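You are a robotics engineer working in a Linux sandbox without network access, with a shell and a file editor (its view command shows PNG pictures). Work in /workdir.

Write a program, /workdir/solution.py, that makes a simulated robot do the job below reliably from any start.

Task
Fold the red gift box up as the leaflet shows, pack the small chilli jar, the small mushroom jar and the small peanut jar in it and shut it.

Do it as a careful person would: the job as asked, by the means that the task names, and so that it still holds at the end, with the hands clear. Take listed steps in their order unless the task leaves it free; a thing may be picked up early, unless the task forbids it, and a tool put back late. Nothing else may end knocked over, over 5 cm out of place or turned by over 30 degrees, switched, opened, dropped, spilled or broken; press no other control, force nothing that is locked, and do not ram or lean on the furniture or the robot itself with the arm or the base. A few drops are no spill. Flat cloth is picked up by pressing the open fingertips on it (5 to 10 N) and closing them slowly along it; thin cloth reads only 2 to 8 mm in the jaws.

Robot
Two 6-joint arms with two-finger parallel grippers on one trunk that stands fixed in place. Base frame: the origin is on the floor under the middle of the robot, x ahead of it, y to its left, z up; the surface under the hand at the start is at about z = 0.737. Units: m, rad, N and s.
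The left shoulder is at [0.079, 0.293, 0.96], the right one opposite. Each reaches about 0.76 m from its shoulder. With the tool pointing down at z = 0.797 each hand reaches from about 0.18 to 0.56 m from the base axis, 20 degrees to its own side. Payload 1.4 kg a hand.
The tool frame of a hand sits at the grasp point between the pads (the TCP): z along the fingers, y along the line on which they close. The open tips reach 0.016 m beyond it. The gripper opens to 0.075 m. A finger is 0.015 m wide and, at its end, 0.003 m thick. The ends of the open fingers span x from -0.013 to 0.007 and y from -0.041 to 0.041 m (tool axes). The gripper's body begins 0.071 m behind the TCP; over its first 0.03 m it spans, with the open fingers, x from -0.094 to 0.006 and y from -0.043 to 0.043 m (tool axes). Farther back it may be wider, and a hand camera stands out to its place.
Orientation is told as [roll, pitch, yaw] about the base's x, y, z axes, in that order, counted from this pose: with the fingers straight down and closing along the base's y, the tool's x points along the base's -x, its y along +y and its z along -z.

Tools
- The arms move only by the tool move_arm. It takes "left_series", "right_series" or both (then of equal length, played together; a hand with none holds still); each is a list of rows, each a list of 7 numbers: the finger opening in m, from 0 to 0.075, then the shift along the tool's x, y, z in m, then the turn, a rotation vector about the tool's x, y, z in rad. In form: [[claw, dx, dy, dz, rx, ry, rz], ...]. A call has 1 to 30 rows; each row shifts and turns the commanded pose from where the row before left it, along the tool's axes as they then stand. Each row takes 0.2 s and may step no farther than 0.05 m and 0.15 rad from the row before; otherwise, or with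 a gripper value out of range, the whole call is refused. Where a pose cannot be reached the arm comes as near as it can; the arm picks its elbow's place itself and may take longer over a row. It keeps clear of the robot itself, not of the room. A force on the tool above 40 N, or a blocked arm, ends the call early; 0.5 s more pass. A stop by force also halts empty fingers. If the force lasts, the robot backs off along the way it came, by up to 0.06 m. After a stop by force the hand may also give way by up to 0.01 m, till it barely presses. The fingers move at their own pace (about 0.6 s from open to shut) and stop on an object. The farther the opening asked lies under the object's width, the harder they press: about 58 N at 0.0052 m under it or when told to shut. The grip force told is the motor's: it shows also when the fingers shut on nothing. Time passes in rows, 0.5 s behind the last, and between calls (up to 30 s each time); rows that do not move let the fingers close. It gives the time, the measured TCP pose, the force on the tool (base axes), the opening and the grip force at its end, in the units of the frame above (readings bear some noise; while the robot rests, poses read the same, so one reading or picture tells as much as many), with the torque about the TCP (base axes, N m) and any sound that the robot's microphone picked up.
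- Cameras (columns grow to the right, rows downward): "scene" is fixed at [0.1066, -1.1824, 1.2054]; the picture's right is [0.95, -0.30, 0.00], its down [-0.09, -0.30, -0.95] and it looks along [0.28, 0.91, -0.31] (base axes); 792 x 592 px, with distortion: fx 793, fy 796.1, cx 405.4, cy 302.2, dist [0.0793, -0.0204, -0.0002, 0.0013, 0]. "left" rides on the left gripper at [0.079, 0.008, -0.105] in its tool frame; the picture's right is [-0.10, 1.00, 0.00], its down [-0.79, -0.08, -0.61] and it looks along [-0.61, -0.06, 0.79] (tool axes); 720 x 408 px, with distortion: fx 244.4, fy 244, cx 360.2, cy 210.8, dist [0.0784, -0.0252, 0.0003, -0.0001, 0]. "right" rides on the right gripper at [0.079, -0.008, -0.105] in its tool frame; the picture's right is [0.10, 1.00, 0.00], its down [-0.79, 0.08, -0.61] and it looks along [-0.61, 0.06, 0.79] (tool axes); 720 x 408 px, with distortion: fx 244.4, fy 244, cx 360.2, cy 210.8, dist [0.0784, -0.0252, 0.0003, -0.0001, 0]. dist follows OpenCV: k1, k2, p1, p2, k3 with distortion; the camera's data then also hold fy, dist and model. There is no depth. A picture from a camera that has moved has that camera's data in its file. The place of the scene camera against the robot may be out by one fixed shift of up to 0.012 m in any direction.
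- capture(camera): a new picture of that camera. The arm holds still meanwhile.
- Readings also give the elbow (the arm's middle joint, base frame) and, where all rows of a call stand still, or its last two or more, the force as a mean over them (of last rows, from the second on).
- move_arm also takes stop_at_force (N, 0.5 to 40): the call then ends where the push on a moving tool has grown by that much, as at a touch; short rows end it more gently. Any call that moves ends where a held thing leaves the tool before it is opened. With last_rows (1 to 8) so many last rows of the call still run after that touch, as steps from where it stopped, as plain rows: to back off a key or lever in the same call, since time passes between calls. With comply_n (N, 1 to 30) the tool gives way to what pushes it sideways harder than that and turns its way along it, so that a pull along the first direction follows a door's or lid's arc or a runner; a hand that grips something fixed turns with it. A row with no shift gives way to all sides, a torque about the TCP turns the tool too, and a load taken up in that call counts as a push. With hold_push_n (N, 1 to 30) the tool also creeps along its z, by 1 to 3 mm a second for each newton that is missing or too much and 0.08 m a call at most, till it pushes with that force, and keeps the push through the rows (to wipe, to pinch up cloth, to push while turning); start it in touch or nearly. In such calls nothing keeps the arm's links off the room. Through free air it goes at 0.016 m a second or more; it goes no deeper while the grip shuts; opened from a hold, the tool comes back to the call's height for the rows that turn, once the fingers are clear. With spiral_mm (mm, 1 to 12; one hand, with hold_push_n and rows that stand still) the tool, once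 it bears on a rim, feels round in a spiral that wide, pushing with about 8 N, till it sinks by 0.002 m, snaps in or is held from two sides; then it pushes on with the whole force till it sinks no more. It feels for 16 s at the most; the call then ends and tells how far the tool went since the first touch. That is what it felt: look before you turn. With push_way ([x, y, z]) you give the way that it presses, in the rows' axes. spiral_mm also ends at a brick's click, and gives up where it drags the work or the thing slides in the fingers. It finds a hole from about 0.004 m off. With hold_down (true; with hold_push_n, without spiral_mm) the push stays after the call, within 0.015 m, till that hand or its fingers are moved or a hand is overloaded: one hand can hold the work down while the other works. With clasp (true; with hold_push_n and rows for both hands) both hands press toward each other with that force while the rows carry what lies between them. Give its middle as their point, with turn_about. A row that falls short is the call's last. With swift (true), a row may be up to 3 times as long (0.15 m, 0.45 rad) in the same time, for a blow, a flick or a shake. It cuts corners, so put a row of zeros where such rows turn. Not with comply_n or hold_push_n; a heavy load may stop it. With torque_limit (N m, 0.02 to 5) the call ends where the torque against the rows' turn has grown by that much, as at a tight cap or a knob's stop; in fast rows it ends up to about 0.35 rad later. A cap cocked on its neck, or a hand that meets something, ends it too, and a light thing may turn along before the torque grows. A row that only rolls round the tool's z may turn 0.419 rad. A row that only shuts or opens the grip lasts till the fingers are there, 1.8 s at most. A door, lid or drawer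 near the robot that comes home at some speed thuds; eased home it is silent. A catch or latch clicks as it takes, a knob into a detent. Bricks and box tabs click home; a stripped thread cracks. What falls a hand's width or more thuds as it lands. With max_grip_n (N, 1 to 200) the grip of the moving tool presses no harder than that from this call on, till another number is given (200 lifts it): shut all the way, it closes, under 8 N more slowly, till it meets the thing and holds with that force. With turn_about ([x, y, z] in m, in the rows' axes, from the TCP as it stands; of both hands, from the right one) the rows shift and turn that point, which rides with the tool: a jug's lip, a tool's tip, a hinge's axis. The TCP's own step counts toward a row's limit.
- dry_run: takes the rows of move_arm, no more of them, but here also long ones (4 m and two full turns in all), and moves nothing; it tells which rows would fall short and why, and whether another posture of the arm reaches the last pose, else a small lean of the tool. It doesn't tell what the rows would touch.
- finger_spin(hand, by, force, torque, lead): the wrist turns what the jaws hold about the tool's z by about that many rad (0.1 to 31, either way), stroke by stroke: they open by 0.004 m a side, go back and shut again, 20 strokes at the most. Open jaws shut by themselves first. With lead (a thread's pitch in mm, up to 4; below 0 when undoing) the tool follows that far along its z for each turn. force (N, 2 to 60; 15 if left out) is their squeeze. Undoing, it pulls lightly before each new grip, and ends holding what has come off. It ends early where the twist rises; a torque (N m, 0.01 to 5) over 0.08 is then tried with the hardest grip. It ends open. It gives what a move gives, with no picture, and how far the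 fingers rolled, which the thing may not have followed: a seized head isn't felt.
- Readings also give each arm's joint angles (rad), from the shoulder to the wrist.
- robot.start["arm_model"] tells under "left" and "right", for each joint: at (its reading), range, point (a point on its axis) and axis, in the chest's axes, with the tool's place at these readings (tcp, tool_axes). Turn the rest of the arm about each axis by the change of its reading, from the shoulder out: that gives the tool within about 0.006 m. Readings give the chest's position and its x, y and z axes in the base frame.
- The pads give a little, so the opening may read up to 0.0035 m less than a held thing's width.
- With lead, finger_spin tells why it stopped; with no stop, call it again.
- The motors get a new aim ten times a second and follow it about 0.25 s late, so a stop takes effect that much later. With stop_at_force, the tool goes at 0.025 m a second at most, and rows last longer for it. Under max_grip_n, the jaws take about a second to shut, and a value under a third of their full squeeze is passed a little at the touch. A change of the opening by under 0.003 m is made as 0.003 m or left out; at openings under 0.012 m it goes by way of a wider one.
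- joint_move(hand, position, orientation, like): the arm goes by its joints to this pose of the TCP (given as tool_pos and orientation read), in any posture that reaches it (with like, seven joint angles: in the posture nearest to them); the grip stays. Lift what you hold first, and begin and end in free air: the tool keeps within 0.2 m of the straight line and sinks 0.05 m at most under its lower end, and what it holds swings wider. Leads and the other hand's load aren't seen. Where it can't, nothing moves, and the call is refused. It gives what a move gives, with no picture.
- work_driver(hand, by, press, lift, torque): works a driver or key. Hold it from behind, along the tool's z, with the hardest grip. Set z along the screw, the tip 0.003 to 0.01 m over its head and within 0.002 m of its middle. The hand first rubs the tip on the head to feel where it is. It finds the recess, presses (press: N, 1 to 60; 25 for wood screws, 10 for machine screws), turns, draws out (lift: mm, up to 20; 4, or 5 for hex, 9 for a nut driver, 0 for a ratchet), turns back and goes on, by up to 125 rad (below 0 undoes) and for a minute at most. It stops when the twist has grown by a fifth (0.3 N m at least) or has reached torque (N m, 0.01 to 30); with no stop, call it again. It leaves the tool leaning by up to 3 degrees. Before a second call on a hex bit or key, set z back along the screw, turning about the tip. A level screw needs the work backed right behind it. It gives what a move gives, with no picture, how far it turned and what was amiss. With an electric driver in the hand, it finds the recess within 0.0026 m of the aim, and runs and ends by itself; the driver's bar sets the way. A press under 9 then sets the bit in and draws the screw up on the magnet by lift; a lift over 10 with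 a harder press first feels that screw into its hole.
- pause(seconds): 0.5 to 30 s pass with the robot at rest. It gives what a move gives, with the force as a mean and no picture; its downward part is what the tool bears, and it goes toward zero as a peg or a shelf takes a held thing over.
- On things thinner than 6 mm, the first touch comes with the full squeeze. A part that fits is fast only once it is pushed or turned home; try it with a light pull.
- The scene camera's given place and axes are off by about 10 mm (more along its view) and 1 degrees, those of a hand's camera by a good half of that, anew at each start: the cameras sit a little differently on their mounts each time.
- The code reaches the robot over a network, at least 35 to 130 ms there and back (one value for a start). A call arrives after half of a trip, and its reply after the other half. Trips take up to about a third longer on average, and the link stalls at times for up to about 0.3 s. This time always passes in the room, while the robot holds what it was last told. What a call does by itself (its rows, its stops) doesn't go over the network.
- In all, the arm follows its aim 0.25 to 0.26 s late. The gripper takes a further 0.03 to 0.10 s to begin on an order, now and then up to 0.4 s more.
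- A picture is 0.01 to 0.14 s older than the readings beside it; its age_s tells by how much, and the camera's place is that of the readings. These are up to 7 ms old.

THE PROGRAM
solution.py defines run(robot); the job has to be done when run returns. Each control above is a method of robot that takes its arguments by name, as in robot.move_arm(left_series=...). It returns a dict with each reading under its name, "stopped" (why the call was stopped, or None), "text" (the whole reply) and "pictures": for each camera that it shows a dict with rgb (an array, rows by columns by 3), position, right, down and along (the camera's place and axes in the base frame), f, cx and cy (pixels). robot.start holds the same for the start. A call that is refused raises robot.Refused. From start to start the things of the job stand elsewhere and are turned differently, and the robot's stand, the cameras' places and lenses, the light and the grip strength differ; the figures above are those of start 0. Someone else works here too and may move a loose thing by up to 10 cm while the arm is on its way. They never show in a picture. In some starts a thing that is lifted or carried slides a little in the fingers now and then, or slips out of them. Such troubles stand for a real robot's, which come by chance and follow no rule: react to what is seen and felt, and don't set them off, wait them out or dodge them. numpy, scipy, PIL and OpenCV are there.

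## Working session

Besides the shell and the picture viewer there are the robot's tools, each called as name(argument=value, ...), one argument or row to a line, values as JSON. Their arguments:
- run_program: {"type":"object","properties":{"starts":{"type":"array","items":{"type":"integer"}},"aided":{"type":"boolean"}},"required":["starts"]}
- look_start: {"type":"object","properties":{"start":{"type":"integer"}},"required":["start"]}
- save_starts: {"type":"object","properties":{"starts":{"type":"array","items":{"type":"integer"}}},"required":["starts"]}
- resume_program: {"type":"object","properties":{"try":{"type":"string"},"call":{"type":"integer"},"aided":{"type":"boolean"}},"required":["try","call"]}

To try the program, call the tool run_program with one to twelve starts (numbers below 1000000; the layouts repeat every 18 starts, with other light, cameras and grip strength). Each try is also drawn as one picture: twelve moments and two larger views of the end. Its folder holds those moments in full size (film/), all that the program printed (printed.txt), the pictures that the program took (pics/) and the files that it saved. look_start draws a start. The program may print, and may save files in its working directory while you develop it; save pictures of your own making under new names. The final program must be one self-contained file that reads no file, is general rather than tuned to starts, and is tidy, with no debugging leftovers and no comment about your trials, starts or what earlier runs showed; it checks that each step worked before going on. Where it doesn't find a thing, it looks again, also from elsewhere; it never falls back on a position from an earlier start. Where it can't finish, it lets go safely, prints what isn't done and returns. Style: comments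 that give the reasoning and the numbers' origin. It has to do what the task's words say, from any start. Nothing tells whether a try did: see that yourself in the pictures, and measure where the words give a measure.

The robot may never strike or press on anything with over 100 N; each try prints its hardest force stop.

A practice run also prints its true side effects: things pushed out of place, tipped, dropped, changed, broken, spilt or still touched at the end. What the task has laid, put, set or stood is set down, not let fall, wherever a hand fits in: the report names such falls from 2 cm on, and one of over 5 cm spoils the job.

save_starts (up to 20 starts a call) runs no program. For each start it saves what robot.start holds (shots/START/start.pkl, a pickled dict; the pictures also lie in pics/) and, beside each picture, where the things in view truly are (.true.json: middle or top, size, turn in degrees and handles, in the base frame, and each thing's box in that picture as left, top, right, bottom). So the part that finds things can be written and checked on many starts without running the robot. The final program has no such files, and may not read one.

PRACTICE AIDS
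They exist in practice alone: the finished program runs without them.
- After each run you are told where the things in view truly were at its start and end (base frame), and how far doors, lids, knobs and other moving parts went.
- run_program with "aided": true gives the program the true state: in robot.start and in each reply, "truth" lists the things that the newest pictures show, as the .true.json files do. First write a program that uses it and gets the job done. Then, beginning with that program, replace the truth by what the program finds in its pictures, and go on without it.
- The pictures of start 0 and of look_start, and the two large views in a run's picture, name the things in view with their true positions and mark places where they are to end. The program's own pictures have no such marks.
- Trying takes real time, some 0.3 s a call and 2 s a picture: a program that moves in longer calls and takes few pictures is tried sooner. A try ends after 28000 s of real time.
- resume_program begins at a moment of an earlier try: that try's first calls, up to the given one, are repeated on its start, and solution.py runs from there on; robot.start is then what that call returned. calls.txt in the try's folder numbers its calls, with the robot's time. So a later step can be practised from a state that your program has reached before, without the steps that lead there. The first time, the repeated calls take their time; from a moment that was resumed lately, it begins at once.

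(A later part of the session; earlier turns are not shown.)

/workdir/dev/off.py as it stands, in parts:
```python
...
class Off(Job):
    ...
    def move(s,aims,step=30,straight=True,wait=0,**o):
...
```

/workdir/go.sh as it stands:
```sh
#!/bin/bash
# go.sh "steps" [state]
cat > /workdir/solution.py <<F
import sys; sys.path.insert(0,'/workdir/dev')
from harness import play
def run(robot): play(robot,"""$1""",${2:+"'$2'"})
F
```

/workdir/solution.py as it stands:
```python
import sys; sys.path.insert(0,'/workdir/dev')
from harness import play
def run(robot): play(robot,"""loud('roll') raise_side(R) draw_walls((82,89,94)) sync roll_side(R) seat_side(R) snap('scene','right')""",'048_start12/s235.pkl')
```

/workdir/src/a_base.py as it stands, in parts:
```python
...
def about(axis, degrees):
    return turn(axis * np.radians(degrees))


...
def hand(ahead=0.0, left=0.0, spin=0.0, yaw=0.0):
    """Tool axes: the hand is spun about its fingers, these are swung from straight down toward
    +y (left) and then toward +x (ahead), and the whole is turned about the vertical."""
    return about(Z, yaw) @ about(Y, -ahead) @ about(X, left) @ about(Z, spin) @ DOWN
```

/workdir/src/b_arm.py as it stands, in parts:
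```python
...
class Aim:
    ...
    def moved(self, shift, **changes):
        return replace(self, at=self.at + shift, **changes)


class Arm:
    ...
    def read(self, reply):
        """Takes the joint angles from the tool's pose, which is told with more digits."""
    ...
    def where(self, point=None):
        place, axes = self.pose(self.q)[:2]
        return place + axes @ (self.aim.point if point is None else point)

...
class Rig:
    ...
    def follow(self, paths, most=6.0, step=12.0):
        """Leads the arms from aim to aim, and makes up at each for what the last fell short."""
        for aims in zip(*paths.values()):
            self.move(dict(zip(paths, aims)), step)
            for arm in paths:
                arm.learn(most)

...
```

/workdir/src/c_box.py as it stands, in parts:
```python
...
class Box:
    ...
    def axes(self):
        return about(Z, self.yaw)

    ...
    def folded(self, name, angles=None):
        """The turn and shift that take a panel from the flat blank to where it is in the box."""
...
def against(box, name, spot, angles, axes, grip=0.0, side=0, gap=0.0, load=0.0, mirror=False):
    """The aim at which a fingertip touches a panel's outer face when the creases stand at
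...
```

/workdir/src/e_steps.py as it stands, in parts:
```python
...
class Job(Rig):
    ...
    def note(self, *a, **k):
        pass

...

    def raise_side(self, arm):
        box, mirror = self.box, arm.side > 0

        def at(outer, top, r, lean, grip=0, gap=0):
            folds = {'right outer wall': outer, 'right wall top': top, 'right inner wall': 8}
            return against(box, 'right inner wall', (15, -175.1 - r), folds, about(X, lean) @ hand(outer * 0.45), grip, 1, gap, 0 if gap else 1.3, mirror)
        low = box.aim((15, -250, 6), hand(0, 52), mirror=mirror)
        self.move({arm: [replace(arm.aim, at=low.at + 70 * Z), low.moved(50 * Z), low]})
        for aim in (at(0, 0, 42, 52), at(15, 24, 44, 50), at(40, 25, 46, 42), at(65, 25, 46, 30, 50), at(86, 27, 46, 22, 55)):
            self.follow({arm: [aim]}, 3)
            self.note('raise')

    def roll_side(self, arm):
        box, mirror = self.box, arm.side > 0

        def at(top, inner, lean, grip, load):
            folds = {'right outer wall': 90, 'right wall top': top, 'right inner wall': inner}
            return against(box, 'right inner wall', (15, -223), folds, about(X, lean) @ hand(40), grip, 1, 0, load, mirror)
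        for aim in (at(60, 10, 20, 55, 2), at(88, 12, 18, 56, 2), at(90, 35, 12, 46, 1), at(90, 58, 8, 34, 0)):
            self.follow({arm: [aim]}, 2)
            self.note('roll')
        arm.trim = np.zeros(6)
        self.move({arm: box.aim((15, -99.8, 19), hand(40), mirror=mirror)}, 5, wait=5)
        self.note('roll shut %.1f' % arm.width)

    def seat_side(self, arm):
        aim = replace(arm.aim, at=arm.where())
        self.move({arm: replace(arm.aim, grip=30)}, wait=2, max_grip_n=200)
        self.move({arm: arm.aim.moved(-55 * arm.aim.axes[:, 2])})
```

```bash
cd /workdir && cat dev/harness.py dev/off.py dev/chk.py dev/x.py dev/t.py dev/v.py; cat src/d_see.py
```

```text
SNAP={}; LOUD=['$^']
import re,sys,pickle,time,traceback,os; sys.path[:0]=['/workdir/src','/workdir/dev']
from e_steps import *
import common,x
np.set_printoptions(suppress=True,precision=1,linewidth=200)
def ab(n): return ''.join(w[0] for w in n.split())
class Spy:
    """wraps the robot: counts calls, keeps truth, saves pictures"""
    def __init__(s,r): s.r=r; s.start=r.start; s.n=0; s.T={}; s.new={}; s.upd(r.start); s.job=None; s.tag=''
    def upd(s,r):
        s.new={t['name']:t for t in r.get('truth',[])} or s.new; s.T.update(s.new)
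    def __getattr__(s,k):
        f=getattr(s.r,k)
        if k=='Refused': return f
        def g(**kw):
            r=f(**kw); s.n+=1; s.upd(r)
            if 'time_s' in r: s.t=r['time_s']
            for l in r['text'].split('\n'):
                if re.search('sound|heard|click|thud',l): print('    ##',l[:100])
            if k=='capture':
                c=kw['camera']; j=s.job; a=getattr(j,c,None)
                pickle.dump(dict(pic=r['pictures'][c],truth=r.get('truth'),T=s.T,cam=c,arm=a,box=j.box),open(f'c{s.n:03d}_{c}_{s.tag}.pkl','wb'))
            return r
        return g
class Dev(Job):
    aided=True
    def snap(s,*cs):
        for c in cs: s.robot.capture(camera=c)
    def loud(s,r): LOUD[0]=r
    def snapat(s,**k): SNAP.update(k)
    def truebox(s):
        T=s.robot.new; T={k:v for k,v in T.items() if k=='red gift box' or k[13:] in('back wall','front wall','left outer wall','right outer wall')}
        if 'red gift box' not in T: return None
        x,y,th,z=common.boxpose(T)
        if len(T)<3: th=np.radians(T['red gift box']['yaw']+90)
        return Box(x*1e3,y*1e3,z*1e3,np.degrees(th))
    def survey(s):
        super().survey()
        if s.robot.T: t=s.truebox(); s.gauge=(s.box.origin-t.origin,s.box.yaw-t.yaw); print('gauge',*s.gauge)
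    def sync(s):
        t=s.truebox()
        if t and hasattr(s,'gauge'): s.box.origin[:2]=(t.origin+s.gauge[0])[:2]; s.box.yaw=t.yaw+s.gauge[1]
        for n in PANELS:
            if 'red gift box '+n in s.robot.T: s.box.angles[n]=s.robot.T['red gift box '+n]['now']
    def note(s,tag,full=False):
        if not s.robot.T or not s.box: return
        f=lambda v,d=0:','.join(f'{x:.{d}f}' for x in v); o=[f'{s.robot.n} {tag}']; last=s.__dict__.setdefault('_l',{})
        for a in s.arms:
            if last.get(a.name) is not a.aim and not tag.startswith('==') or tag=='fail': o.append(f'{a.name[0].upper()}e({f((a.where()-a.aim.at)@s.box.axes)})F({f(a.force()@s.box.axes)})')
            last[a.name]=a.aim
        for n in PANELS:
            v=s.robot.T.get('red gift box '+n,{}).get('now',0)
            if abs(v-last.get(n,0))>1.5 or (full and abs(v)>1.5): o.append(f'{ab(n)}={v:.0f}'); last[n]=v
        t=s.truebox()
        if t and hasattr(s,'gauge'):
            d=np.r_[s.box.own(t.origin+s.gauge[0]),t.yaw+s.gauge[1]-s.box.yaw,s.robot.T['red gift box']['tilt']]
            if np.abs(d-last.get('box',0)).max()>1.5: o.append(f'box({f(d)})'); last['box']=d
        print(*o,file=open('log.txt','a'))
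        if full or re.match(LOUD[0],tag): print(*o)
        for k,cs in SNAP.items():
            if re.match(k,tag): s.snap(*cs.split())
def play(robot,steps,state=None):
    spy=Spy(robot)
    if state: j=Dev.__new__(Dev); j.__dict__=pickle.load(open('/workdir/runs/'+state,'rb')); spy.n,T=j.saved; spy.T={**T,**spy.T}; j.robot=spy
    else: j=Dev(spy)
    for a in j.arms: a.aim=Aim(**{k:v for k,v in a.aim.__dict__.items() if k in Aim.__dataclass_fields__})
    spy.job=j; t=time.time()
    try:
        for st in steps.split():
            spy.tag=st.split('(')[0]; eval(('x.'+st+'(j)' if st[0]=='x' else 'j.'+st+('' if '(' in st else '()')),{'j':j,'L':j.left,'R':j.right,**globals()})
            if st=='sync' or st.startswith(('snap','loud')): continue
            j.saved=spy.n,spy.T; pickle.dump({k:v for k,v in j.__dict__.items() if k!='robot'},open(f's{spy.n}.pkl','wb')); j.note(f'== {st} t={time.time()-t:.0f}',True)
    except Exception: print(traceback.format_exc()[-700:]); j.note('fail',True); j.snap('scene')
"""offline path check: off('steps',X,**angles)"""
from chk import *
import chk,traceback
from e_steps import *
_G2={n:g[(np.round(g[:,0]-g[:,0].min())%6==0)&(np.round(g[:,1]-g[:,1].min())%6==0)] for n,g in chk._G.items()}
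for n,p in PANELS.items():
    c=np.vstack([p.corners,p.corners[:1]]); e=np.vstack([np.linspace(a,b,int(np.linalg.norm(a-b)/3)+2) for a,b in zip(c[:-1],c[1:])]); _G2[n]=np.vstack([_G2[n],np.c_[e,np.full(len(e),1.5)]])
class Off(Job):
    near=-1.0; far=5
    def __init__(s,X,ang):
        s.left,s.right=s.arms=[Arm(chk._st,'left'),Arm(chk._st,'right')]; s.box=Box(X,0,740,0); s.heard=''; s.rounds=[]
        s.set(**ang); s.quiet=True; s.rest(); s.quiet=False
    def set(s,**ang):
        for k,v in ang.items():
            for n in PANELS:
                if ab(n)==k or (n.split()[0] in('left','right') and ab(n)[1:]==k and k not in('fw','bw')): s.box.angles[n]=v
    def settle(s,*a,**k): return 0
    def track(s,*a,**k): pass
    def snap(s,*a,**k): pass
    def sync(s): pass
    def note(s,tag): print('  .',tag) if s.loud else 0
    def move(s,aims,step=30,straight=True,wait=0,**o):
        P={}
        for arm,w in aims.items():
            P[arm]=[]
            for aim in w if isinstance(w,list) else [w]:
                b=arm.aim; arm.trim=np.zeros(6); arm.told=arm.goal; st=arm.stretch; arm.stretch=lambda f:np.zeros(6)
                try: path=arm.plan(aim,8 if straight else 20,straight)
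                finally: del arm.stretch
                lead=arm.stretch(aim.load+(0 if aim.press is None else aim.press)); rest=s.box.angles
                for n,v in b.folds.items(): rest[n]=max(rest[n],.57*(v-14))
                for i,(q,g) in enumerate(path):
                    k=(i+1)/len(path); P[arm].append((q,g,q+k*lead,{n:(1-k)*b.folds.get(n,rest[n])+k*aim.folds.get(n,rest[n]) for n in {*b.folds,*aim.folds}}))
                arm.q=arm.motors=arm.goal; arm.grip=arm.width=aim.grip
        if s.quiet: return
        W={}
        def put(k,d,lim):
            if d<lim and d<W.get(k[0],(99,))[0]: W[k[0]]=d,k[1]
        N=max(map(len,P.values()))
        for i in range(N):
            now={a:P[a][min(int(i*len(P[a])/N+.999),len(P[a])-1)] if a in P else (a.goal,a.grip,a.goal+a.stretch(a.aim.load+(0 if a.aim.press is None else a.aim.press)),a.aim.folds) for a in s.arms}
            ang={}; [ang.update({n:max(v,s.box.angles[n]-3) if 'wall' in n and 'inner' not in n or 'ear' in n else v for n,v in v[3].items()}) for v in now.values()]; C=[];K=[]
            Ws={n:s.box.world(_G2[n]@Q.T+sh) for n in PANELS for Q,sh in [s.box.folded(n,ang)]}
            for arm,(q,g,qc,_) in now.items():
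                h=arm.name[0].upper(); Pt,r,t=cloud(arm,q,g); C.append((Pt,r,t)); K.append(cloud(arm,qc,g)); p,A=arm.pose(q)[:2]
                m=np.degrees(np.minimum(np.minimum(q,qc)-arm.limits[0],arm.limits[1]-np.maximum(q,qc))); put((h+':J',m.argmin()+1),m.min(),3)
                for PP in (Pt,K[-1][0]):
                    d=np.stack([PP[:,0]-150,np.maximum(PP[:,2]-895,830-PP[:,2])],1); d=np.linalg.norm(np.maximum(d,0),axis=1)+np.minimum(d.max(1),0)-r; put((h+':plat',t[d.argmin()]),d.min(),25)
                d=np.where(t=='tip',99,Pt[:,2]-r-740); put((h+':table',t[d.argmin()]),d.min(),2)
                for n,Wn in Ws.items():
                    if np.linalg.norm(Wn.mean(0)-p)>330: continue
                    T=(Wn-p)@A; d,k=sdf(T,g); j=d.argmin(); d,k=d[j],k[j]
                    if k=='fin': k='f%s%.0f'%('+-'[int(T[j,1]<0)] if g>5 else '',16-T[j,2])
                    big=r>0; dd=np.linalg.norm(Pt[big][:,None]-Wn[::3],axis=2).min(1)-r[big]
                    if dd.min()<d: d,k=dd.min(),t[big][dd.argmin()]
                    if g<1 and k[0]=='f' and abs(T[j,1])<2.5 and abs(s.box.axes@s.box.folded(n,ang)[0][:,2]@A[:,1])>.99: continue
                    put((h+':'+ab(n),k),d-1.5,s.near if k[0]=='f' and k[1]!='o' and (arm.aim.load.any() and n in arm.aim.folds or arm.aim.press is not None) else s.far)
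            for nm,((Pa,r,t),(Q,u,v)) in (('arms',C),('cmd',K)):
                d=np.linalg.norm(Pa[::2,None]-Q[::2],axis=2)-r[::2,None]-u[::2]; a,b=np.unravel_index(d.argmin(),d.shape); put((nm,t[2*a]+'/'+v[2*b]),d.min(),25)
        fr=[f for f in traceback.extract_stack() if f.filename.endswith('steps.py') or '/src/f_' in f.filename or '/src/g_' in f.filename][0]
        old=getattr(s,'old',{}); s.old={k:round(v[0]) for k,v in W.items()}; W={k:v for k,v in W.items() if old.get(k)!=round(v[0])}
        if W: print(f'{fr.name}:{fr.lineno}',{ab(n):round(v) for a in aims for n,v in a.aim.folds.items()} or '',*[f'{k}/{w}={d:.0f}' for k,(d,w) in W.items()])
def clear(box,arm,aim,skip=()):
    """smallest margin of one pose, and what sets it"""
    q,e=arm.solve(aim)
    if e>1: return -99,'reach'
    Pt,r,t=cloud(arm,q,aim.grip); p,A=arm.pose(q)[:2]; m=np.degrees(np.minimum(q-arm.limits[0],arm.limits[1]-q)); o=[(m.min()*2,'J%d'%(m.argmin()+1))]
    d=np.stack([Pt[:,0]-150,np.maximum(Pt[:,2]-895,830-Pt[:,2])],1); d=np.linalg.norm(np.maximum(d,0),axis=1)+np.minimum(d.max(1),0)-r; o.append((d.min()-15,'pl'))
    d=np.where(t=='tip',99,Pt[:,2]-r-740); o.append((d.min(),'T'+t[d.argmin()][:2]))
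    for n in PANELS:
        if ab(n) in skip: continue
        Q,sh=box.folded(n,aim.folds); Wn=box.world(_G2[n]@Q.T+sh); d,k=sdf((Wn-p)@A,aim.grip); big=r>0
        o.append((min(d.min(),(np.linalg.norm(Pt[big][:,None]-Wn[::3],axis=2).min(1)-r[big]).min())-1.5,ab(n)))
    return min(o)
def off(steps,X=410,loud=False,far=5,**ang):
    Off.far=far
    j=Off(X,ang); j.loud=loud
    for st in steps.split():
        j.quiet=st[0]=='_'; st=st.lstrip('_')
        try: eval('j.'+st+('' if '(' in st else '()'),{'j':j,**globals(),'L':j.left,'R':j.right})
        except Failed as e: print('FAILED',st,e,[f.lineno for f in traceback.extract_tb(e.__traceback__) if 'steps' in f.filename]); break
    return j
if __name__=='__main__': off(sys.argv[1],**eval('dict(%s)'%','.join(sys.argv[2:])))
import sys; sys.path[:0]=['/workdir/src','/workdir/dev']
from d_see import *
import common
from geo import hand_pts
from scipy.spatial import cKDTree
np.set_printoptions(suppress=True,precision=1,linewidth=200)
_st=common.start(12); L,R=Arm(_st,'left'),Arm(_st,'right')
def ab(n): return ''.join(w[0] for w in n.split())
def cloud(arm,q,g):
    p,A,P,ln=arm.pose(q); H=hand_pts(g/1000); pts=[p+H@A.T]; rad=[np.zeros(len(H))]; tag=[np.where(H[:,2]>5,'tip',np.where(H[:,2]>-61,'fin',np.where(H[:,2]>-85,'rail',np.where(H[:,0]>-12,'cam','cyl'))))]
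    for a,b,r,t in((p+A@[-45,0,-166],P[4]-25*ln[4],37,'j5'),(p+A@[-45,0,-166],P[3],36,'wrist'),(P[3],P[2],40,'fore')):
        pts.append(np.linspace(a,b,8)); rad.append(np.full(8,r)); tag.append([t]*8)
    return np.vstack(pts),np.concatenate(rad),np.concatenate(tag)
_G={}
for n,p in PANELS.items():
    lo,hi=p.corners.min(0),p.corners.max(0); g=np.stack(np.meshgrid(np.arange(lo[0],hi[0]+1,3),np.arange(lo[1],hi[1]+1,3)),-1).reshape(-1,2); g=g[inside(p.corners,g,.5)]; _G[n]=np.c_[g,np.full(len(g),1.5)]
def sdf(T,g):
    """signed distance (approx) of tool-frame points to the hand, and part names"""
    x,y,z=T[:,0],np.abs(T[:,1]),T[:,2]
    def bx(*d): d=np.stack(d,1); return np.linalg.norm(np.maximum(d,0),axis=1)+np.minimum(d.max(1),0)
    zs=[-63,-49,-37,-22,-2,16]; x0=np.interp(z,zs,[-92,-90,-60,-40,-20,-5]); t=np.interp(z,zs,[25,23,19,14,8,3])
    D=np.stack([bx(x-7,(x0-x)*.7,g/2-y,(y-g/2-t)*.95,z-16,-63-z),bx(x-6,-94-x,y-43,z+63,-82-z),bx(np.hypot(x+45,y)-30,z+82,-175-z),bx(x-101,-15-x,y-np.where(x>72,19,10),np.abs(z+119)-np.where(x>72,15,5))],1)
    return D.min(1),np.array(['fin','rail','cyl','cam'])[D.argmin(1)]
def check(box,aims,tag='',near=8,**ang):
    for k,v in ang.items():
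        for n in PANELS:
            if ab(n)==k or (n.split()[0] in('left','right') and ab(n)[1:]==k and k not in('fw','bw')): box.angles[n]=v
    out=[tag]; C={}; K={}
    for arm,aim in aims.items():
        q,e=arm.solve(aim); arm.goal=q; arm.aim=aim; qc=q+arm.stretch(aim.load+(0 if aim.press is None else aim.press))
        m=np.degrees(np.minimum(np.minimum(q,qc)-arm.limits[0],arm.limits[1]-np.maximum(q,qc)))
        s=f'{arm.name[0].upper()}:'+(f'MISS{e:.0f} ' if e>1 else '')+f'J{m.argmin()+1}={m.min():.0f}'
        P,r,t=C[arm]=cloud(arm,q,aim.grip); p,A=arm.pose(q)[:2]
        d=np.stack([P[:,0]-150,np.maximum(P[:,2]-895,830-P[:,2])],1); d=np.linalg.norm(np.maximum(d,0),axis=1)+np.minimum(d.max(1),0)-r
        P2=(K.setdefault(arm,cloud(arm,qc,aim.grip)))[0]; d2=np.stack([P2[:,0]-150,np.maximum(P2[:,2]-895,830-P2[:,2])],1); d=np.minimum(d,np.linalg.norm(np.maximum(d2,0),axis=1)+np.minimum(d2.max(1),0)-r)
        if d.min()<35: s+=f' plat/{t[d.argmin()]}={d.min():.0f}'
        d=np.where(t=='tip',99,P[:,2]-r-box.origin[2])
        if d.min()<5: s+=f' table/{t[d.argmin()]}={d.min():.0f}'
        for n in PANELS:
            Q,sh=box.folded(n); W=box.world(_G[n]@Q.T+sh); d,k=sdf((W-p)@A,aim.grip); i=d.argmin(); d,k=d[i],k[i]
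            if k=='fin': k+='@%.0f'%(16-((W[i]-p)@A)[2])
            big=r>0; dd=cKDTree(W).query(P[big])[0]-r[big]
            if dd.min()<d: d,k=dd.min(),t[big][dd.argmin()]
            if d<near: s+=f' {ab(n)}/{k}={d:.0f}'
        out.append(s)
    for nm,C in (('arms',C),('cmd',K)) if len(C)==2 else ():
        (P,r,t),(Q,s,u)=C.values(); d=np.linalg.norm(P[:,None]-Q,axis=2)-r[:,None]-s; i,j=np.unravel_index(d.argmin(),d.shape)
        if d.min()<45: out.append(f'{nm} {t[i]}/{u[j]}={d.min():.0f}')
    print(' | '.join(out))
from e_steps import *
import re,pickle
def x1(j):
    j.bear_on({j.left: j.box.aim((18, 55, 3), hand(0, -42, -90), 60)}, 33, 30)
def x2(j):
  for axes,force,tag in ((hand(10,0,90),6,'a10 s90 6'),(hand(16,0,90),6,'a16 s90 6'),(hand(10,0,90),8,'a10 s90 8'),(hand(6,0,90),6,'a6 s90 6'),(hand(10,0,85),6,'a10 s85 6'),(hand(10,0,95),6,'a10 s95 6'),(hand(10,8,90),6,'a10 l8 6'),(hand(10,-8,90),6,'a10 l-8 6')):
    j.sync()
    box=j.box; arm=j.right; name='front wall'; spot=(-126.4,-60); grip=52
    panel=PANELS[name]; length=64.9; foot=vec(*spot,0)-length*panel.way; point=finger(1,grip)
    def at(degrees, out=0, up=0, push=0, down=0):
        way = panel.way * cos(degrees) + Z * sin(degrees)
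        return box.aim(foot + (length + out) * way + up * Z, axes, grip, point, 4*Z*min(1,degrees/12),press=-push * way - down * Z if push or down else None)
    j.fly({arm: at(0, 8, 25)}); j.move({arm: at(0, 5, 5)}); j.settle(arm,tries=2); j.move({arm: at(0, 4, 0, down=3)})
    arm.trim = np.zeros(6)
    j.move({arm: at(0, -2, push=force, down=3)}, wait=1); o=[tag,box.own(arm.where())]
    foot += box.own(arm.where()) - vec(*spot, 0)
    for a in (0,4,8,11,14):
        j.move({arm: at(a, push=force)},1.5); o.append(j.robot.T['red gift box front wall']['now'])
        if box.own(arm.where())[0]>-115: o.append('slip'); break
    print(*o)
    j.move({arm: [at(0,0,15), at(0,12,15)]})
from off import *
import itertools
b=Box(360,0,740,0); b.angles.update({'back wall':74,'front wall':69,'right front ear':75,'right lid wing':20})
for e in (0,30,60,90,120,150):
  o=[]
  for lean,spin,yaw in itertools.product((50,58,66),(0,30,55,80),(0,-15,-30,-45)):
    a=against(b,'right back ear',(87,-144),{'right back ear':e},hand(0,lean,spin,yaw))
    Q,sh=b.folded('right back ear',a.folds); d=sdf((b.world(chk._G['right back ear']@Q.T+sh)-a.at+a.axes@a.point)@a.axes,0)[0].min()-1.5
    if d>-2: o.append((*clear(b,R,a,('rbe',)),lean,spin,yaw))
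  print(e,*['%.0f%s(%d,%d,%d)'%v for v in sorted(o)[::-1][:7]])
# v.py RUN|l glob cols scale [x0 y0 x1 y1]
import sys,glob; sys.path.insert(0,'/workdir/dev')
from harness import *
a=sys.argv
d=sorted(glob.glob('/workdir/runs/*'))[-1] if a[1]=='l' else glob.glob(f'/workdir/runs/{a[1]}*')[0]
ims=[]
for f in sorted(sum([glob.glob(d+'/c'+g+'.pkl') for g in a[2].split(',')],[])):
    im=pickle.load(open(f,'rb'))['pic']['rgb'][...,::-1].copy(); s=float(a[4])
    if len(a)>8: x0,y0,x1,y1=map(int,a[5:9]); im=im[y0:y1,x0:x1]
    im=cv2.resize(im,None,fx=s,fy=s,interpolation=cv2.INTER_CUBIC if s>1 else cv2.INTER_AREA)
    cv2.putText(im,f.split('/')[-1][1:6],(3,14),0,0.5,(255,0,0),1); ims.append(im)
common.sheet(ims,'/workdir/out/a.png',cols=int(a[3]))
from c_box import *
# ------------------------------------------------------------------------------------------
# Seeing the flat blank, and finding the arms' errors by it
# ------------------------------------------------------------------------------------------


class View:
    """A picture with the place that it was taken from."""

    def __init__(self, picture, arm=None):
        self.rgb, self.arm = picture['rgb'], arm
        self.focal, self.middle = vec(picture['f'], picture['fy']), vec(picture['cx'], picture['cy'])
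        self.distortion = picture['dist']
        self.q = arm.q if arm else None
        self.camera = self.camera_with(arm.errors) if arm else camera_of(picture)

    def mount_with(self, errors):
        return self.arm.mount[0] + errors[12:15], turn(errors[15:18]) @ self.arm.mount[1]

    def camera_with(self, errors):
        place, axes = self.arm.pose(self.q, errors)[:2]
        centre, view = self.mount_with(errors)
        return place + axes @ centre, axes @ view

    def project(self, points, camera=None):
        """The points' pixels, and which of them lie in the picture."""
        centre, axes = camera or self.camera
        own = (points - centre) @ axes
        x, y = (own[..., i] / np.maximum(own[..., 2], 1.0) for i in (0, 1))
        k1, k2, p1, p2, k3 = self.distortion
        square = np.minimum(x * x + y * y, 2.8)  # farther out the lens model folds back
        gain = 1 + square * (k1 + square * (k2 + square * k3))
        pixels = np.stack([x * gain + 2 * p1 * x * y + p2 * (square + 2 * x * x),
                           y * gain + 2 * p2 * x * y + p1 * (square + 2 * y * y)], -1)
        pixels = pixels * self.focal + self.middle
        within = np.all((pixels > 4) & (pixels < np.array(self.rgb.shape[1::-1]) - 5), -1)
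        return pixels, within & (own[..., 2] > 20) & (square < 2.8)


def sample(image, pixels):
    return map_coordinates(image, [pixels[..., 1], pixels[..., 0]], order=1, mode='nearest')


def redness(rgb):
    """Above 0.4 on the card under any light, below 0.2 on the table and the fingers."""
    rgb = cv2.GaussianBlur(rgb.astype(np.float32), (0, 0), 0.8)
    return (rgb[..., 0] - rgb[..., 1]) / (rgb[..., 0] + 15)


def search_blank(view, table):
    """The rough place of the flat blank: its shape is slid and turned over the picture as seen
    from above. Dark pixels are the robot's, and count neither for nor against."""
    cell, reach = 8.0, 42
    xs, ys = np.arange(-250, 950, cell), np.arange(-700, 700, cell)
    ground = np.stack(np.broadcast_arrays(xs[None], ys[:, None], table + CARD), -1)
    pixels, within = view.project(ground)
    red = sample(redness(view.rgb), pixels) > 0.35
    bright = sample(view.rgb[..., 1], pixels) > 90
    votes = (within * (1.0 * red - (bright & ~red))).astype(np.float32)
    best = (-np.inf,)
    for yaw in range(-60, 61, 4):
        shape = np.zeros((2 * reach + 1,) * 2, np.float32)
        for corners in [FLOOR] + [panel.corners for panel in PANELS.values()]:
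            cells = corners @ about(Z, yaw)[:2, :2].T / cell + reach
            cv2.fillPoly(shape, [np.round(cells).astype(np.int32)], 1.0)
        shape = 2 * shape - cv2.dilate(shape, np.ones((5, 5)))
        _, score, _, (i, j) = cv2.minMaxLoc(cv2.matchTemplate(votes, shape, cv2.TM_CCORR))
        best = max(best, (score, xs[i + reach], ys[j + reach], yaw))
    return Box(best[1], best[2], table, best[3])


def sight_blank(view, box):
    """Fits the blank's outline to the picture's edges, beginning where `box` lies.

    Returns the camera's place and axes in the box's frame with the weights that say how well
    they are known, or None if the outline does not fit."""
    centre, axes = box.own(view.camera[0]), box.axes.T @ view.camera[1]
    rgb = cv2.GaussianBlur(view.rgb.astype(np.float32), (0, 0), 0.8)
    red, green = rgb[..., 0] - rgb[..., 1], rgb[..., 1]
    along = np.cross(OUTLINE_NORMALS, Z)
    for reach in (24, 16, 10, 6, 4, 3, 3):  # pixels to either side of the outline
        pixels, found = view.project(OUTLINE, (centre, axes))
        normals = unit(view.project(OUTLINE + along, (centre, axes))[0] - pixels)[:, ::-1] * (1, -1)
        offsets = np.arange(-reach - 5, reach + 5.1, 0.5)
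        lines = pixels[:, None] + normals[:, None] * offsets[:, None]
        reds, greens = sample(red, lines), sample(green, lines)
        # An edge of the blank is a drop in red with the bright table beyond it.
        drop = ((reds[:, 8:-12] - reds[:, 12:-8]) * (greens[:, 20:] > 80)
                * (reds[:, 20:] < 0.45 * reds[:, :-20]))
        peak, index = drop[:, 1:-1].argmax(1) + 1, np.arange(len(drop))
        a, b, c = (drop[index, peak + k] for k in (-1, 0, 1))
        found &= b > 25
        fine = np.clip(0.25 * (a - c) / np.minimum(a - 2 * b + c, -1e-6), -0.5, 0.5)
        edges = pixels + normals * (offsets[peak + 10] + fine)[:, None]

        def misses(change):
            camera = centre + change[:3], turn(change[3:]) @ axes
            return ((edges - view.project(OUTLINE, camera)[0]) * normals).sum(1) * found

        for width in (reach, reach / 5, reach / 5, reach / 5):
            miss = misses(np.zeros(6))
            jacobian = np.stack([(miss - misses(d)) / 1e-4 for d in np.eye(6) * 1e-4], 1)
            weighted = jacobian.T / (1 + (miss / width) ** 2)
            known = weighted @ jacobian + np.diag([20.0 ** -2] * 3 + [0.1 ** -2] * 3)
            change = np.linalg.solve(known, weighted @ miss)
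            centre, axes = centre + change[:3], turn(change[3:]) @ axes
    good = found & (np.abs(miss) < 1.0)
    if good.sum() < 70 or good.sum() < 0.8 * found.sum():
        return None
    # The joints' play adds 0.5 mm and 1.5 mrad to what the picture leaves open.
    spread = np.linalg.inv(known) + np.diag([0.5] * 3 + [0.0015] * 3) ** 2
    return centre, axes, np.linalg.cholesky(np.linalg.inv(spread)).T


def fingertip_pixels(views):
    """The ends of the open fingers: they stay dark in the red channel while all else changes."""
    (left, top), zoom = np.round(views[0].middle - (110, 60)).astype(int), 4
    patch = np.percentile([view.rgb[top:top + 90, left:left + 220, 0] for view in views], 75, 0)
    patch = cv2.resize(patch.astype(np.float32), None, fx=zoom, fy=zoom,
                       interpolation=cv2.INTER_CUBIC)
    tips = []
    for first in (0, 110 * zoom):
        half = patch[:, first:first + 110 * zoom]
        dark = half < np.percentile(half, [3, 60]).mean()
        _, labels, stats, _ = cv2.connectedComponentsWithStats(dark.astype(np.uint8))
        rows, columns = np.nonzero(labels == 1 + stats[1:, cv2.CC_STAT_AREA].argmax())
        end = rows < rows.min() + 10
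        tips.append((vec(columns[end].mean() + first, rows[end].mean()) + 0.5) / zoom - 0.5)
    return np.array(tips) + (left, top)


# The points of the open fingers that fingertip_pixels marks, in the tool frame.
FINGERTIPS = np.array([(5.7, -39.1, 13.6), (5.7, 39.1, 13.6)])


def calibrate(arms, rounds):
    """Finds the arms' errors, the table's height and the blank's place in each round of
    sightings. A round is a list of (view, sighting), taken while the blank lay still.

    Returns the blank of the last round and that round's worst misfit, in standard deviations."""
    tips = {}
    for arm in arms:
        views = [view for sights in rounds for view, _ in sights if view.arm is arm]
        tips[arm] = views[0], fingertip_pixels(views)
    count = len(ERROR_SIZES)
    guess = [arm.errors / ERROR_SIZES for arm in arms] + [[TABLE_GUESS]]
    for (view, (centre, axes, _)), *_ in rounds:
        frame = view.camera[1] @ axes.T
        guess.append([*(view.camera[0] - frame @ centre)[:2],
                      np.degrees(np.arctan2(frame[1, 0], frame[0, 0]))])

    def unpack(values):
        errors = dict(zip(arms, values[:2 * count].reshape(2, count) * ERROR_SIZES))
        places = values[2 * count + 1:].reshape(-1, 3)
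        return errors, [Box(x, y, values[2 * count], yaw) for x, y, yaw in places]

    def misfits(values):
        errors, boxes = unpack(values)
        parts = [values[:2 * count]]
        for arm, (view, pixels) in tips.items():
            off = view.project(FINGERTIPS, view.mount_with(errors[arm]))[0] - pixels
            parts.append(off.ravel() / 0.3)
        for box, sights in zip(boxes, rounds):
            for view, (centre, axes, weights) in sights:
                place, frame = view.camera_with(errors[view.arm])
                parts.append(weights @ np.r_[centre - box.own(place),
                                             turn_vector(axes @ frame.T @ box.axes)])
        return np.concatenate(parts)

    fit = least_squares(misfits, np.concatenate(guess), max_nfev=5)
    errors, boxes = unpack(fit.x)
    for arm in arms:
        arm.errors = errors[arm]
    return boxes[-1], np.abs(fit.fun[-6 * len(rounds[-1]):]).max()
```

```bash
cd /workdir && ls runs | tail -20; ls runs/051_start12 runs/051_start12/pics | head -40; cat runs/051_start12/log.txt | tail -30; ls runs/048_start12/*.pkl
```

```text
032_start12
033_start12
034_start12
035_start12
036_start12
037_start12
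038_start12
039_start12
040_start12
041_start12
042_start12
043_start12
044_start12
045_start12
046_start12
047_start12
048_start12
049_start12
050_start12
051_start12
runs/051_start12:
c251_scene_seat_side.pkl
calls.txt
film
film.png
log.txt
pics
printed.txt
s241.pkl
s244.pkl
s249.pkl
solution.py

runs/051_start12/pics:
300_scene.json
300_scene.png
237 raise Le(4,0,2)F(0,-4,-14) Re(2,0,2)F(-1,1,0) l=-2 lfe=73 lbe=75 row=2 rwt=17 riw=4 box(1,-0,0,0,0)
238 raise Re(1,2,-0)F(-1,0,1) lfe=75 lbe=77 row=12 rwt=24 riw=7 box(1,-0,0,0,2)
239 raise Re(1,-2,-2)F(-1,1,0) lbe=79 row=33 rwt=26
240 raise Re(-0,-2,-1)F(1,3,-2) rfe=77 rbe=77 row=61
241 raise Re(-1,-1,-1)F(1,2,-2) lbe=77 rfe=88 rbe=88 row=87 rwt=24
241 == raise_side(R) t=13 fw=70 bw=70 l=-2 lfe=75 lbe=77 low=2 rfe=88 rbe=88 row=87 rwt=24 riw=7 rlw=13
242 drawn Le(2,1,4)F(0,-4,-14) bw=78 box(1,-0,0,0,0)
243 drawn Le(1,1,5)F(0,-4,-15) bw=82 lbe=75
244 drawn Le(1,1,6)F(0,-4,-15) bw=86
244 == draw_walls((82,89,94)) t=17 fw=70 bw=86 l=-2 lfe=74 lbe=76 rfe=89 rbe=89 row=88 rwt=23 riw=7 rlw=13
245 roll Re(-2,-10,-4)F(3,4,-5) row=90 rwt=56 riw=13
246 roll Re(-0,-3,-1)F(1,2,-4) rwt=89
247 roll Re(4,-5,4)F(2,2,-4) rwt=92 riw=32
248 roll Re(8,-3,4)F(0,2,-2) riw=57
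249 roll shut 19.8 Re(9,6,10)F(-4,-2,5) rwt=90 riw=75
249 == roll_side(R) t=28 fw=70 bw=86 l=-2 lfe=74 lbe=76 rfe=89 rbe=89 row=89 rwt=90 riw=75 rlw=13
250 fail Le(1,-0,6)F(0,-4,-16) Re(0,0,0)F(0,0,0) fw=70 bw=86 l=-2 lfe=75 lbe=77 rfe=89 rbe=89 row=88 rwt=82 riw=74 rlw=13
runs/048_start12/c253_scene_snap.pkl
runs/048_start12/s194.pkl
runs/048_start12/s219.pkl
runs/048_start12/s220.pkl
runs/048_start12/s226.pkl
runs/048_start12/s235.pkl
runs/048_start12/s241.pkl
runs/048_start12/s244.pkl
runs/048_start12/s252.pkl
```

View /workdir/runs/051_start12/film.png

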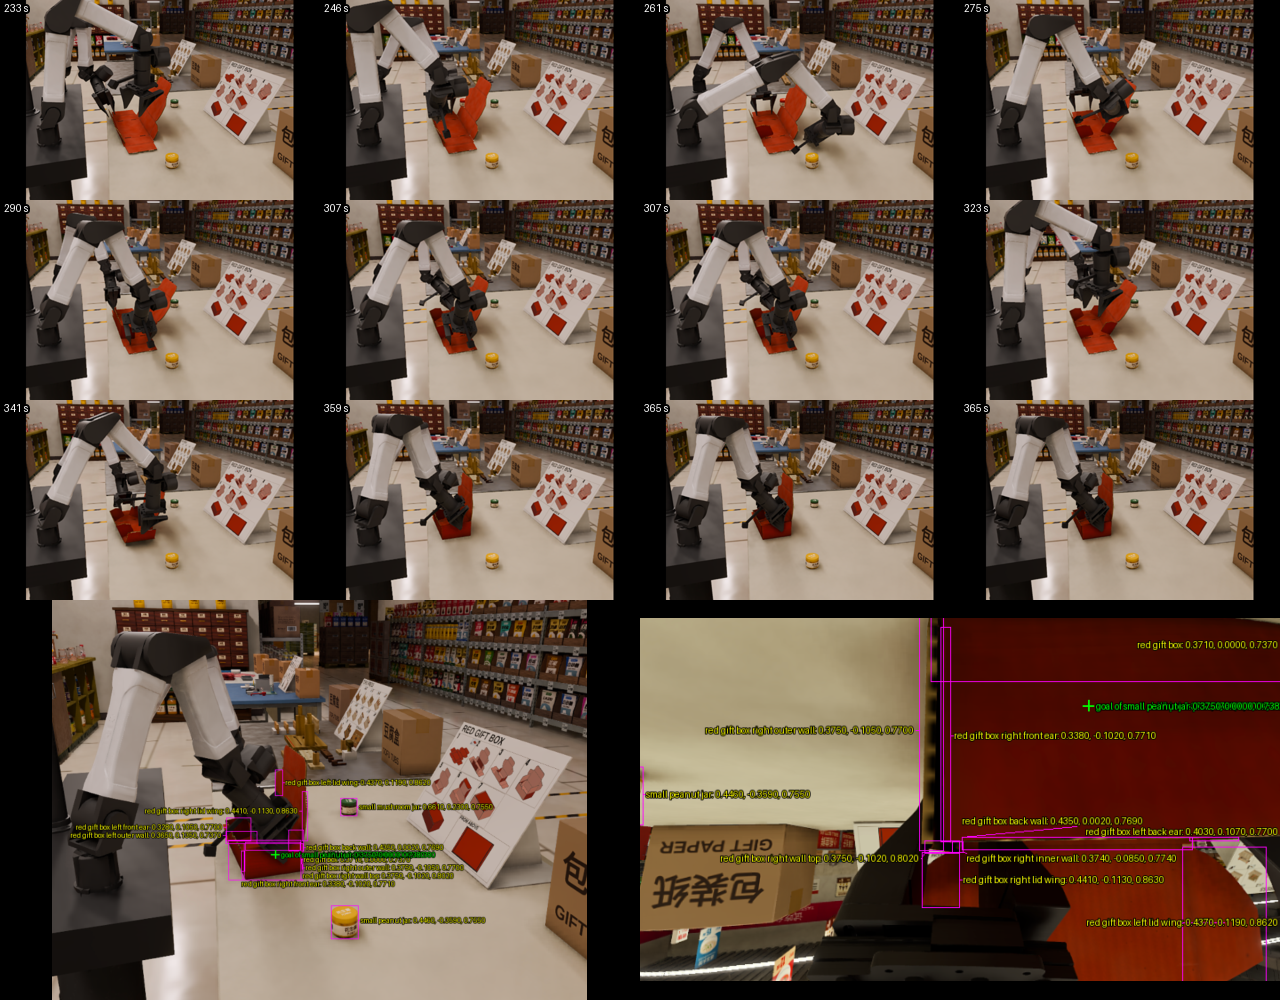

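```bash
cd /workdir && cat runs/051_start12/printed.txt | tail -20; tail -5 runs/051_start12/calls.txt | cut -c1-400; cat runs/050_start12/log.txt | tail -25;  cat runs/048_start12/log.txt | tail -14
```

```text
244 == draw_walls((82,89,94)) t=17 fw=70 bw=86 l=-2 lfe=74 lbe=76 rfe=89 rbe=89 row=88 rwt=23 riw=7 rlw=13
245 roll Re(-2,-10,-4)F(3,4,-5) row=90 rwt=56 riw=13
246 roll Re(-0,-3,-1)F(1,2,-4) rwt=89
247 roll Re(4,-5,4)F(2,2,-4) rwt=92 riw=32
248 roll Re(8,-3,4)F(0,2,-2) riw=57
249 roll shut 19.8 Re(9,6,10)F(-4,-2,5) rwt=90 riw=75
249 == roll_side(R) t=28 fw=70 bw=86 l=-2 lfe=74 lbe=76 rfe=89 rbe=89 row=89 rwt=90 riw=75 rlw=13
^^^^^^^^^^
  File "<string>", line 1, in <module>
  File "/workdir/src/e_steps.py", line 277, in seat_side
    self.move({arm: replace(arm.aim, grip=30)}, wait=2, max_grip_n=200)
    ~~~~~~~~~^^^^^^^^^^^^^^^^^^^^^^^^^^^^^^^^^^^^^^^^^^^^^^^^^^^^^^^^^^
  File "/workdir/src/b_arm.py", line 225, in move
    while not self.play(rows_along(paths, wait), options):
              ~~~~~~~~~^^^^^^^^^^^^^^^^^^^^^^^^^^^^^^^^^^
  File "/workdir/src/b_arm.py", line 248, in play
    raise Failed('a move ended early: ' + why)
a_base.Failed: a move ended early: right hand out of reach, approached as far as the arm can: row 1 (row 1: the arm can't take that pose from this posture; short by 0.0 m and 0.07 rad)

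250 fail Le(1,-0,6)F(0,-4,-16) Re(0,0,0)F(0,0,0) fw=70 bw=86 l=-2 lfe=75 lbe=77 rfe=89 rbe=89 row=88 rwt=82 riw=74 rlw=13
247 358.9 s move_arm
248 360.3 s move_arm
249 362.8 s move_arm
250 364.6 s move_arm
251 364.7 s capture
242 drawn Le(2,2,3)F(0,-5,-15) Re(-4,-2,-1)F(1,3,-3) lbe=73
242 == draw_walls((79,)) t=2 fw=70 bw=70 l=-2 lfe=73 lbe=73 rfe=95 rbe=96 row=92 rwt=24 riw=7 rlw=13
243 roll Re(-4,-0,-1)F(1,2,-4) bw=75 rfe=105 rbe=106 row=94 rwt=47 riw=13
244 roll Re(-4,-0,3)F(2,2,-8) fw=73 rfe=107 rwt=51 riw=36
245 roll Re(-2,4,9)F(4,3,-13) rfe=104 rwt=42 riw=61
247 roll Re(15,13,14)F(2,-0,-11) bw=73 rfe=89 rbe=89 row=88 rwt=20 riw=101 box(4,14,0,1,0)
249 drawn Le(6,1,5)F(-1,-3,-12) bw=75 rwt=31 riw=97 box(6,19,0,1,0)
250 drawn Le(4,0,6)F(-2,-1,-13) fw=79 bw=79 lfe=70 lbe=69 rwt=38 box(4,15,0,1,0)
251 drawn Le(1,1,8)F(-2,-3,-16) fw=82 bw=82
252 roll Re(11,8,5)F(-1,-3,-3) lfe=67 lbe=66 row=90 rwt=48 riw=120 box(3,13,0,1,0)
253 roll shut 10.1 Re(5,3,1)F(-1,-1,-0) fw=89 bw=90 lfe=51 lbe=51 rwt=51 riw=124 box(0,3,0,0,0)
253 == roll_side(R) t=21 fw=89 bw=90 l=-2 lfe=51 lbe=51 rfe=90 rbe=90 row=90 rwt=51 riw=124 rlw=13
254 roll seat Re(1,-0,-2)F(-1,-0,-8) rwt=54 riw=123
255 roll seat Re(-1,0,-6)F(-1,-1,-10) rwt=58 riw=121
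256 roll seat Re(-0,1,-6)F(-1,-1,-15)
259 == seat_side(R) t=34 fw=90 bw=91 l=-2 lfe=50 lbe=49 low=3 rfe=89 rbe=89 row=73 rwt=33 riw=80 rlw=9 box(-1,2,0,0,3)
240 raise Re(-4,-1,-2)F(1,3,-3) rfe=79 rbe=79 row=65
241 raise Re(-5,-2,-1)F(1,3,-3) rfe=96 rbe=96 row=92 rwt=24 riw=7
241 == raise_side(R) t=146 fw=70 bw=70 l=-2 lfe=73 lbe=74 rfe=96 rbe=96 row=92 rwt=24 riw=7 rlw=13
242 drawn Le(2,1,3)F(0,-5,-15) bw=78
243 drawn Le(2,3,4)F(0,-5,-16) bw=84 rfe=91 rbe=91 rwt=26
244 drawn Le(2,3,6)F(0,-5,-16) bw=87
244 == draw_walls((82,89,94)) t=150 fw=70 bw=87 l=-2 lfe=73 lbe=74 rfe=90 rbe=90 row=90 rwt=26 riw=7 rlw=13
245 roll Re(-4,-3,-2)F(1,3,-5) rwt=59 riw=13
246 roll Re(-3,-4,-4)F(1,2,-6) fw=85 rwt=95 riw=11
247 roll Re(-1,-7,3)F(3,4,-10) rwt=98 riw=27
249 roll Re(6,4,3)F(-0,1,-1) low=0 riw=61 box(3,10,0,0,0)
250 roll Re(6,14,8)F(1,-0,-3) riw=63 box(3,12,0,0,0)
251 roll Re(7,16,8)F(1,-2,-4)
252 == roll_side(R) t=168 fw=86 bw=86 l=-2 lfe=73 lbe=73 rfe=89 rbe=89 row=89 rwt=98 riw=63 rlw=13
```

```bash
cd /workdir
python3 - <<'E'
s=open('src/e_steps.py').read()
i=s.index('    def raise_side')
s=s[:i]+'''    def raise_side(self, arm):
        box, mirror = self.box, arm.side > 0

        def at(outer, top, r, lean, grip=0, gap=0):
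            folds = {'right outer wall': outer, 'right wall top': top, 'right inner wall': 8}
            return against(box, 'right inner wall', (-15, -175.1 - r), folds, about(X, lean) @ hand(outer * 0.2), grip, 1, gap, 0 if gap else 1.3, mirror)
        low = box.aim((-15, -250, 6), hand(0, 52), mirror=mirror)
        self.move({arm: [replace(arm.aim, at=low.at + 70 * Z), low.moved(50 * Z), low]})
        for aim in (at(0, 0, 42, 52), at(15, 24, 44, 50), at(40, 25, 46, 42), at(65, 25, 46, 30, 50), at(86, 27, 46, 22, 55)):
            self.follow({arm: [aim]}, 3)
            self.note('raise')

    def roll_side(self, arm):
        box, mirror = self.box, arm.side > 0

        def at(top, inner, lean, load, r=50, tight=0):
            folds = {'right outer wall': 90, 'right wall top': top, 'right inner wall': inner}
            own, shift = box.folded('right inner wall', folds)
            y, z = (own @ vec(0, -175.1 - r, 0) + shift - (0, -104.8, 67))[1:]
            grip = min(y / cos(lean) if lean > 0 else y * cos(lean) + z * sin(lean), 58) - tight
            return against(box, 'right inner wall', (-15, -175.1 - r), folds, about(X, lean) @ hand(17), max(grip, 55 * (inner < 15)), 1, 0, load, mirror)
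        for aim in (at(60, 10, 20, 2, 48), at(88, 12, 18, 2, 48), at(92, 35, 8, 1), at(94, 52, -6, 0), at(94, 64, -14, 0)):
            self.follow({arm: [aim]}, 2)
            self.note('roll %.1f %.1f' % (aim.grip, arm.width))
        for aim in (at(85, 82, -14, 1), at(76, 98, -13, 1), at(74, 106, -12, 1), at(74, 106, -12, 1, tight=3.5), at(92, 88, -12, 1, 54, 4.5)):
            self.move({arm: aim}, wait=1)
            self.note('roll %.1f %.1f' % (aim.grip, arm.width))

    def seat_side(self, arm):
        arm.trim = np.zeros(6)
        aim = replace(arm.aim, at=arm.where(TIP), point=TIP, load=np.zeros(3))
        for grip in (23, 28, 40):
            self.move({arm: replace(aim, grip=grip)}, wait=1)
            self.note('roll open')
        self.move({arm: arm.aim.moved(-65 * arm.aim.axes[:, 2])})
'''
open('src/e_steps.py','w').write(s)
E
python3 dev/off.py "_draw_walls() set(riw=10,rwt=10) raise_side(R) set(fw=86,bw=86,rfe=90,rbe=90) _draw_walls((89,)) roll_side(R) seat_side(R)" X=371 bw=70 fw=70 fe=73 be=73 rlw=13 far=8
```

```text
raise_side:257  L:lfe/f+31=-3 L:lbe/f-31=-3
raise_side:259 {'row': 0, 'rwt': 0, 'riw': 8} R:riw/f19=-5
raise_side:259 {'row': 15, 'rwt': 24, 'riw': 8} R:riw/f21=-6
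raise_side:259 {'row': 40, 'rwt': 25, 'riw': 8} R:riw/f20=-3
roll_side:272 {'row': 90, 'rwt': 60, 'riw': 10} L:lfe/f+32=-5 L:lbe/f-32=-5 R:rlw/f-65=3
roll_side:272 {'row': 90, 'rwt': 88, 'riw': 12} R:rfe/f--1=4 R:rlw/f-66=2
roll_side:272 {'row': 90, 'rwt': 92, 'riw': 35} R:rfe/f--3=2 R:row/f-2=-2
roll_side:272 {'row': 90, 'rwt': 94, 'riw': 52} R:rfe/f-36=4 R:rbe/f-14=7 R:row/f-38=-0 R:rwt/f-38=-0 R:riw/f+1=0 R:rlw/f-66=5
roll_side:272 {'row': 90, 'rwt': 94, 'riw': 64} R:rfe/f-39=3 R:row/f-39=-1 R:rwt/f-39=-1 R:riw/f+-1=1 R:rlw/f-68=7
roll_side:275 {'row': 90, 'rwt': 85, 'riw': 82} R:rfe/f-43=4
roll_side:275 {'row': 90, 'rwt': 74, 'riw': 106} R:rbe/f-25=6
roll_side:275 {'row': 90, 'rwt': 74, 'riw': 106} R:rfe/f-47=0 R:rbe/f-25=3 R:row/f-37=-4 R:rwt/f-37=-4
roll_side:275 {'row': 90, 'rwt': 92, 'riw': 88} R:rfe/f-53=-1 R:rbe/f-31=2 R:row/f-54=-5 R:rwt/f-54=-5
seat_side:282 {'row': 90, 'rwt': 92, 'riw': 88} R:rfe/f-53=2 R:rbe/f-31=5 R:row/f-55=-1 R:rwt/f-55=-1 R:riw/f+-2=4 R:rlw/f-65=6
seat_side:282 {'row': 90, 'rwt': 92, 'riw': 88} R:rfe/f-53=5 R:rbe/f-31=7 R:row/f-55=1 R:rwt/f-55=1 R:riw/f+-2=6
seat_side:282 {'row': 90, 'rwt': 92, 'riw': 88} R:row/f-55=7 R:rwt/f-55=7
seat_side:284 {'row': 90, 'rwt': 92, 'riw': 88} R:rlw/f-68=8
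```

```bash
cd /workdir && ./go.sh "loud('roll|drawn') raise_side(R) draw_walls((82,89,94)) roll_side(R) snap('right') seat_side(R) snap('scene','right')" 048_start12/s235.pkl
```

```text
(no output)
```

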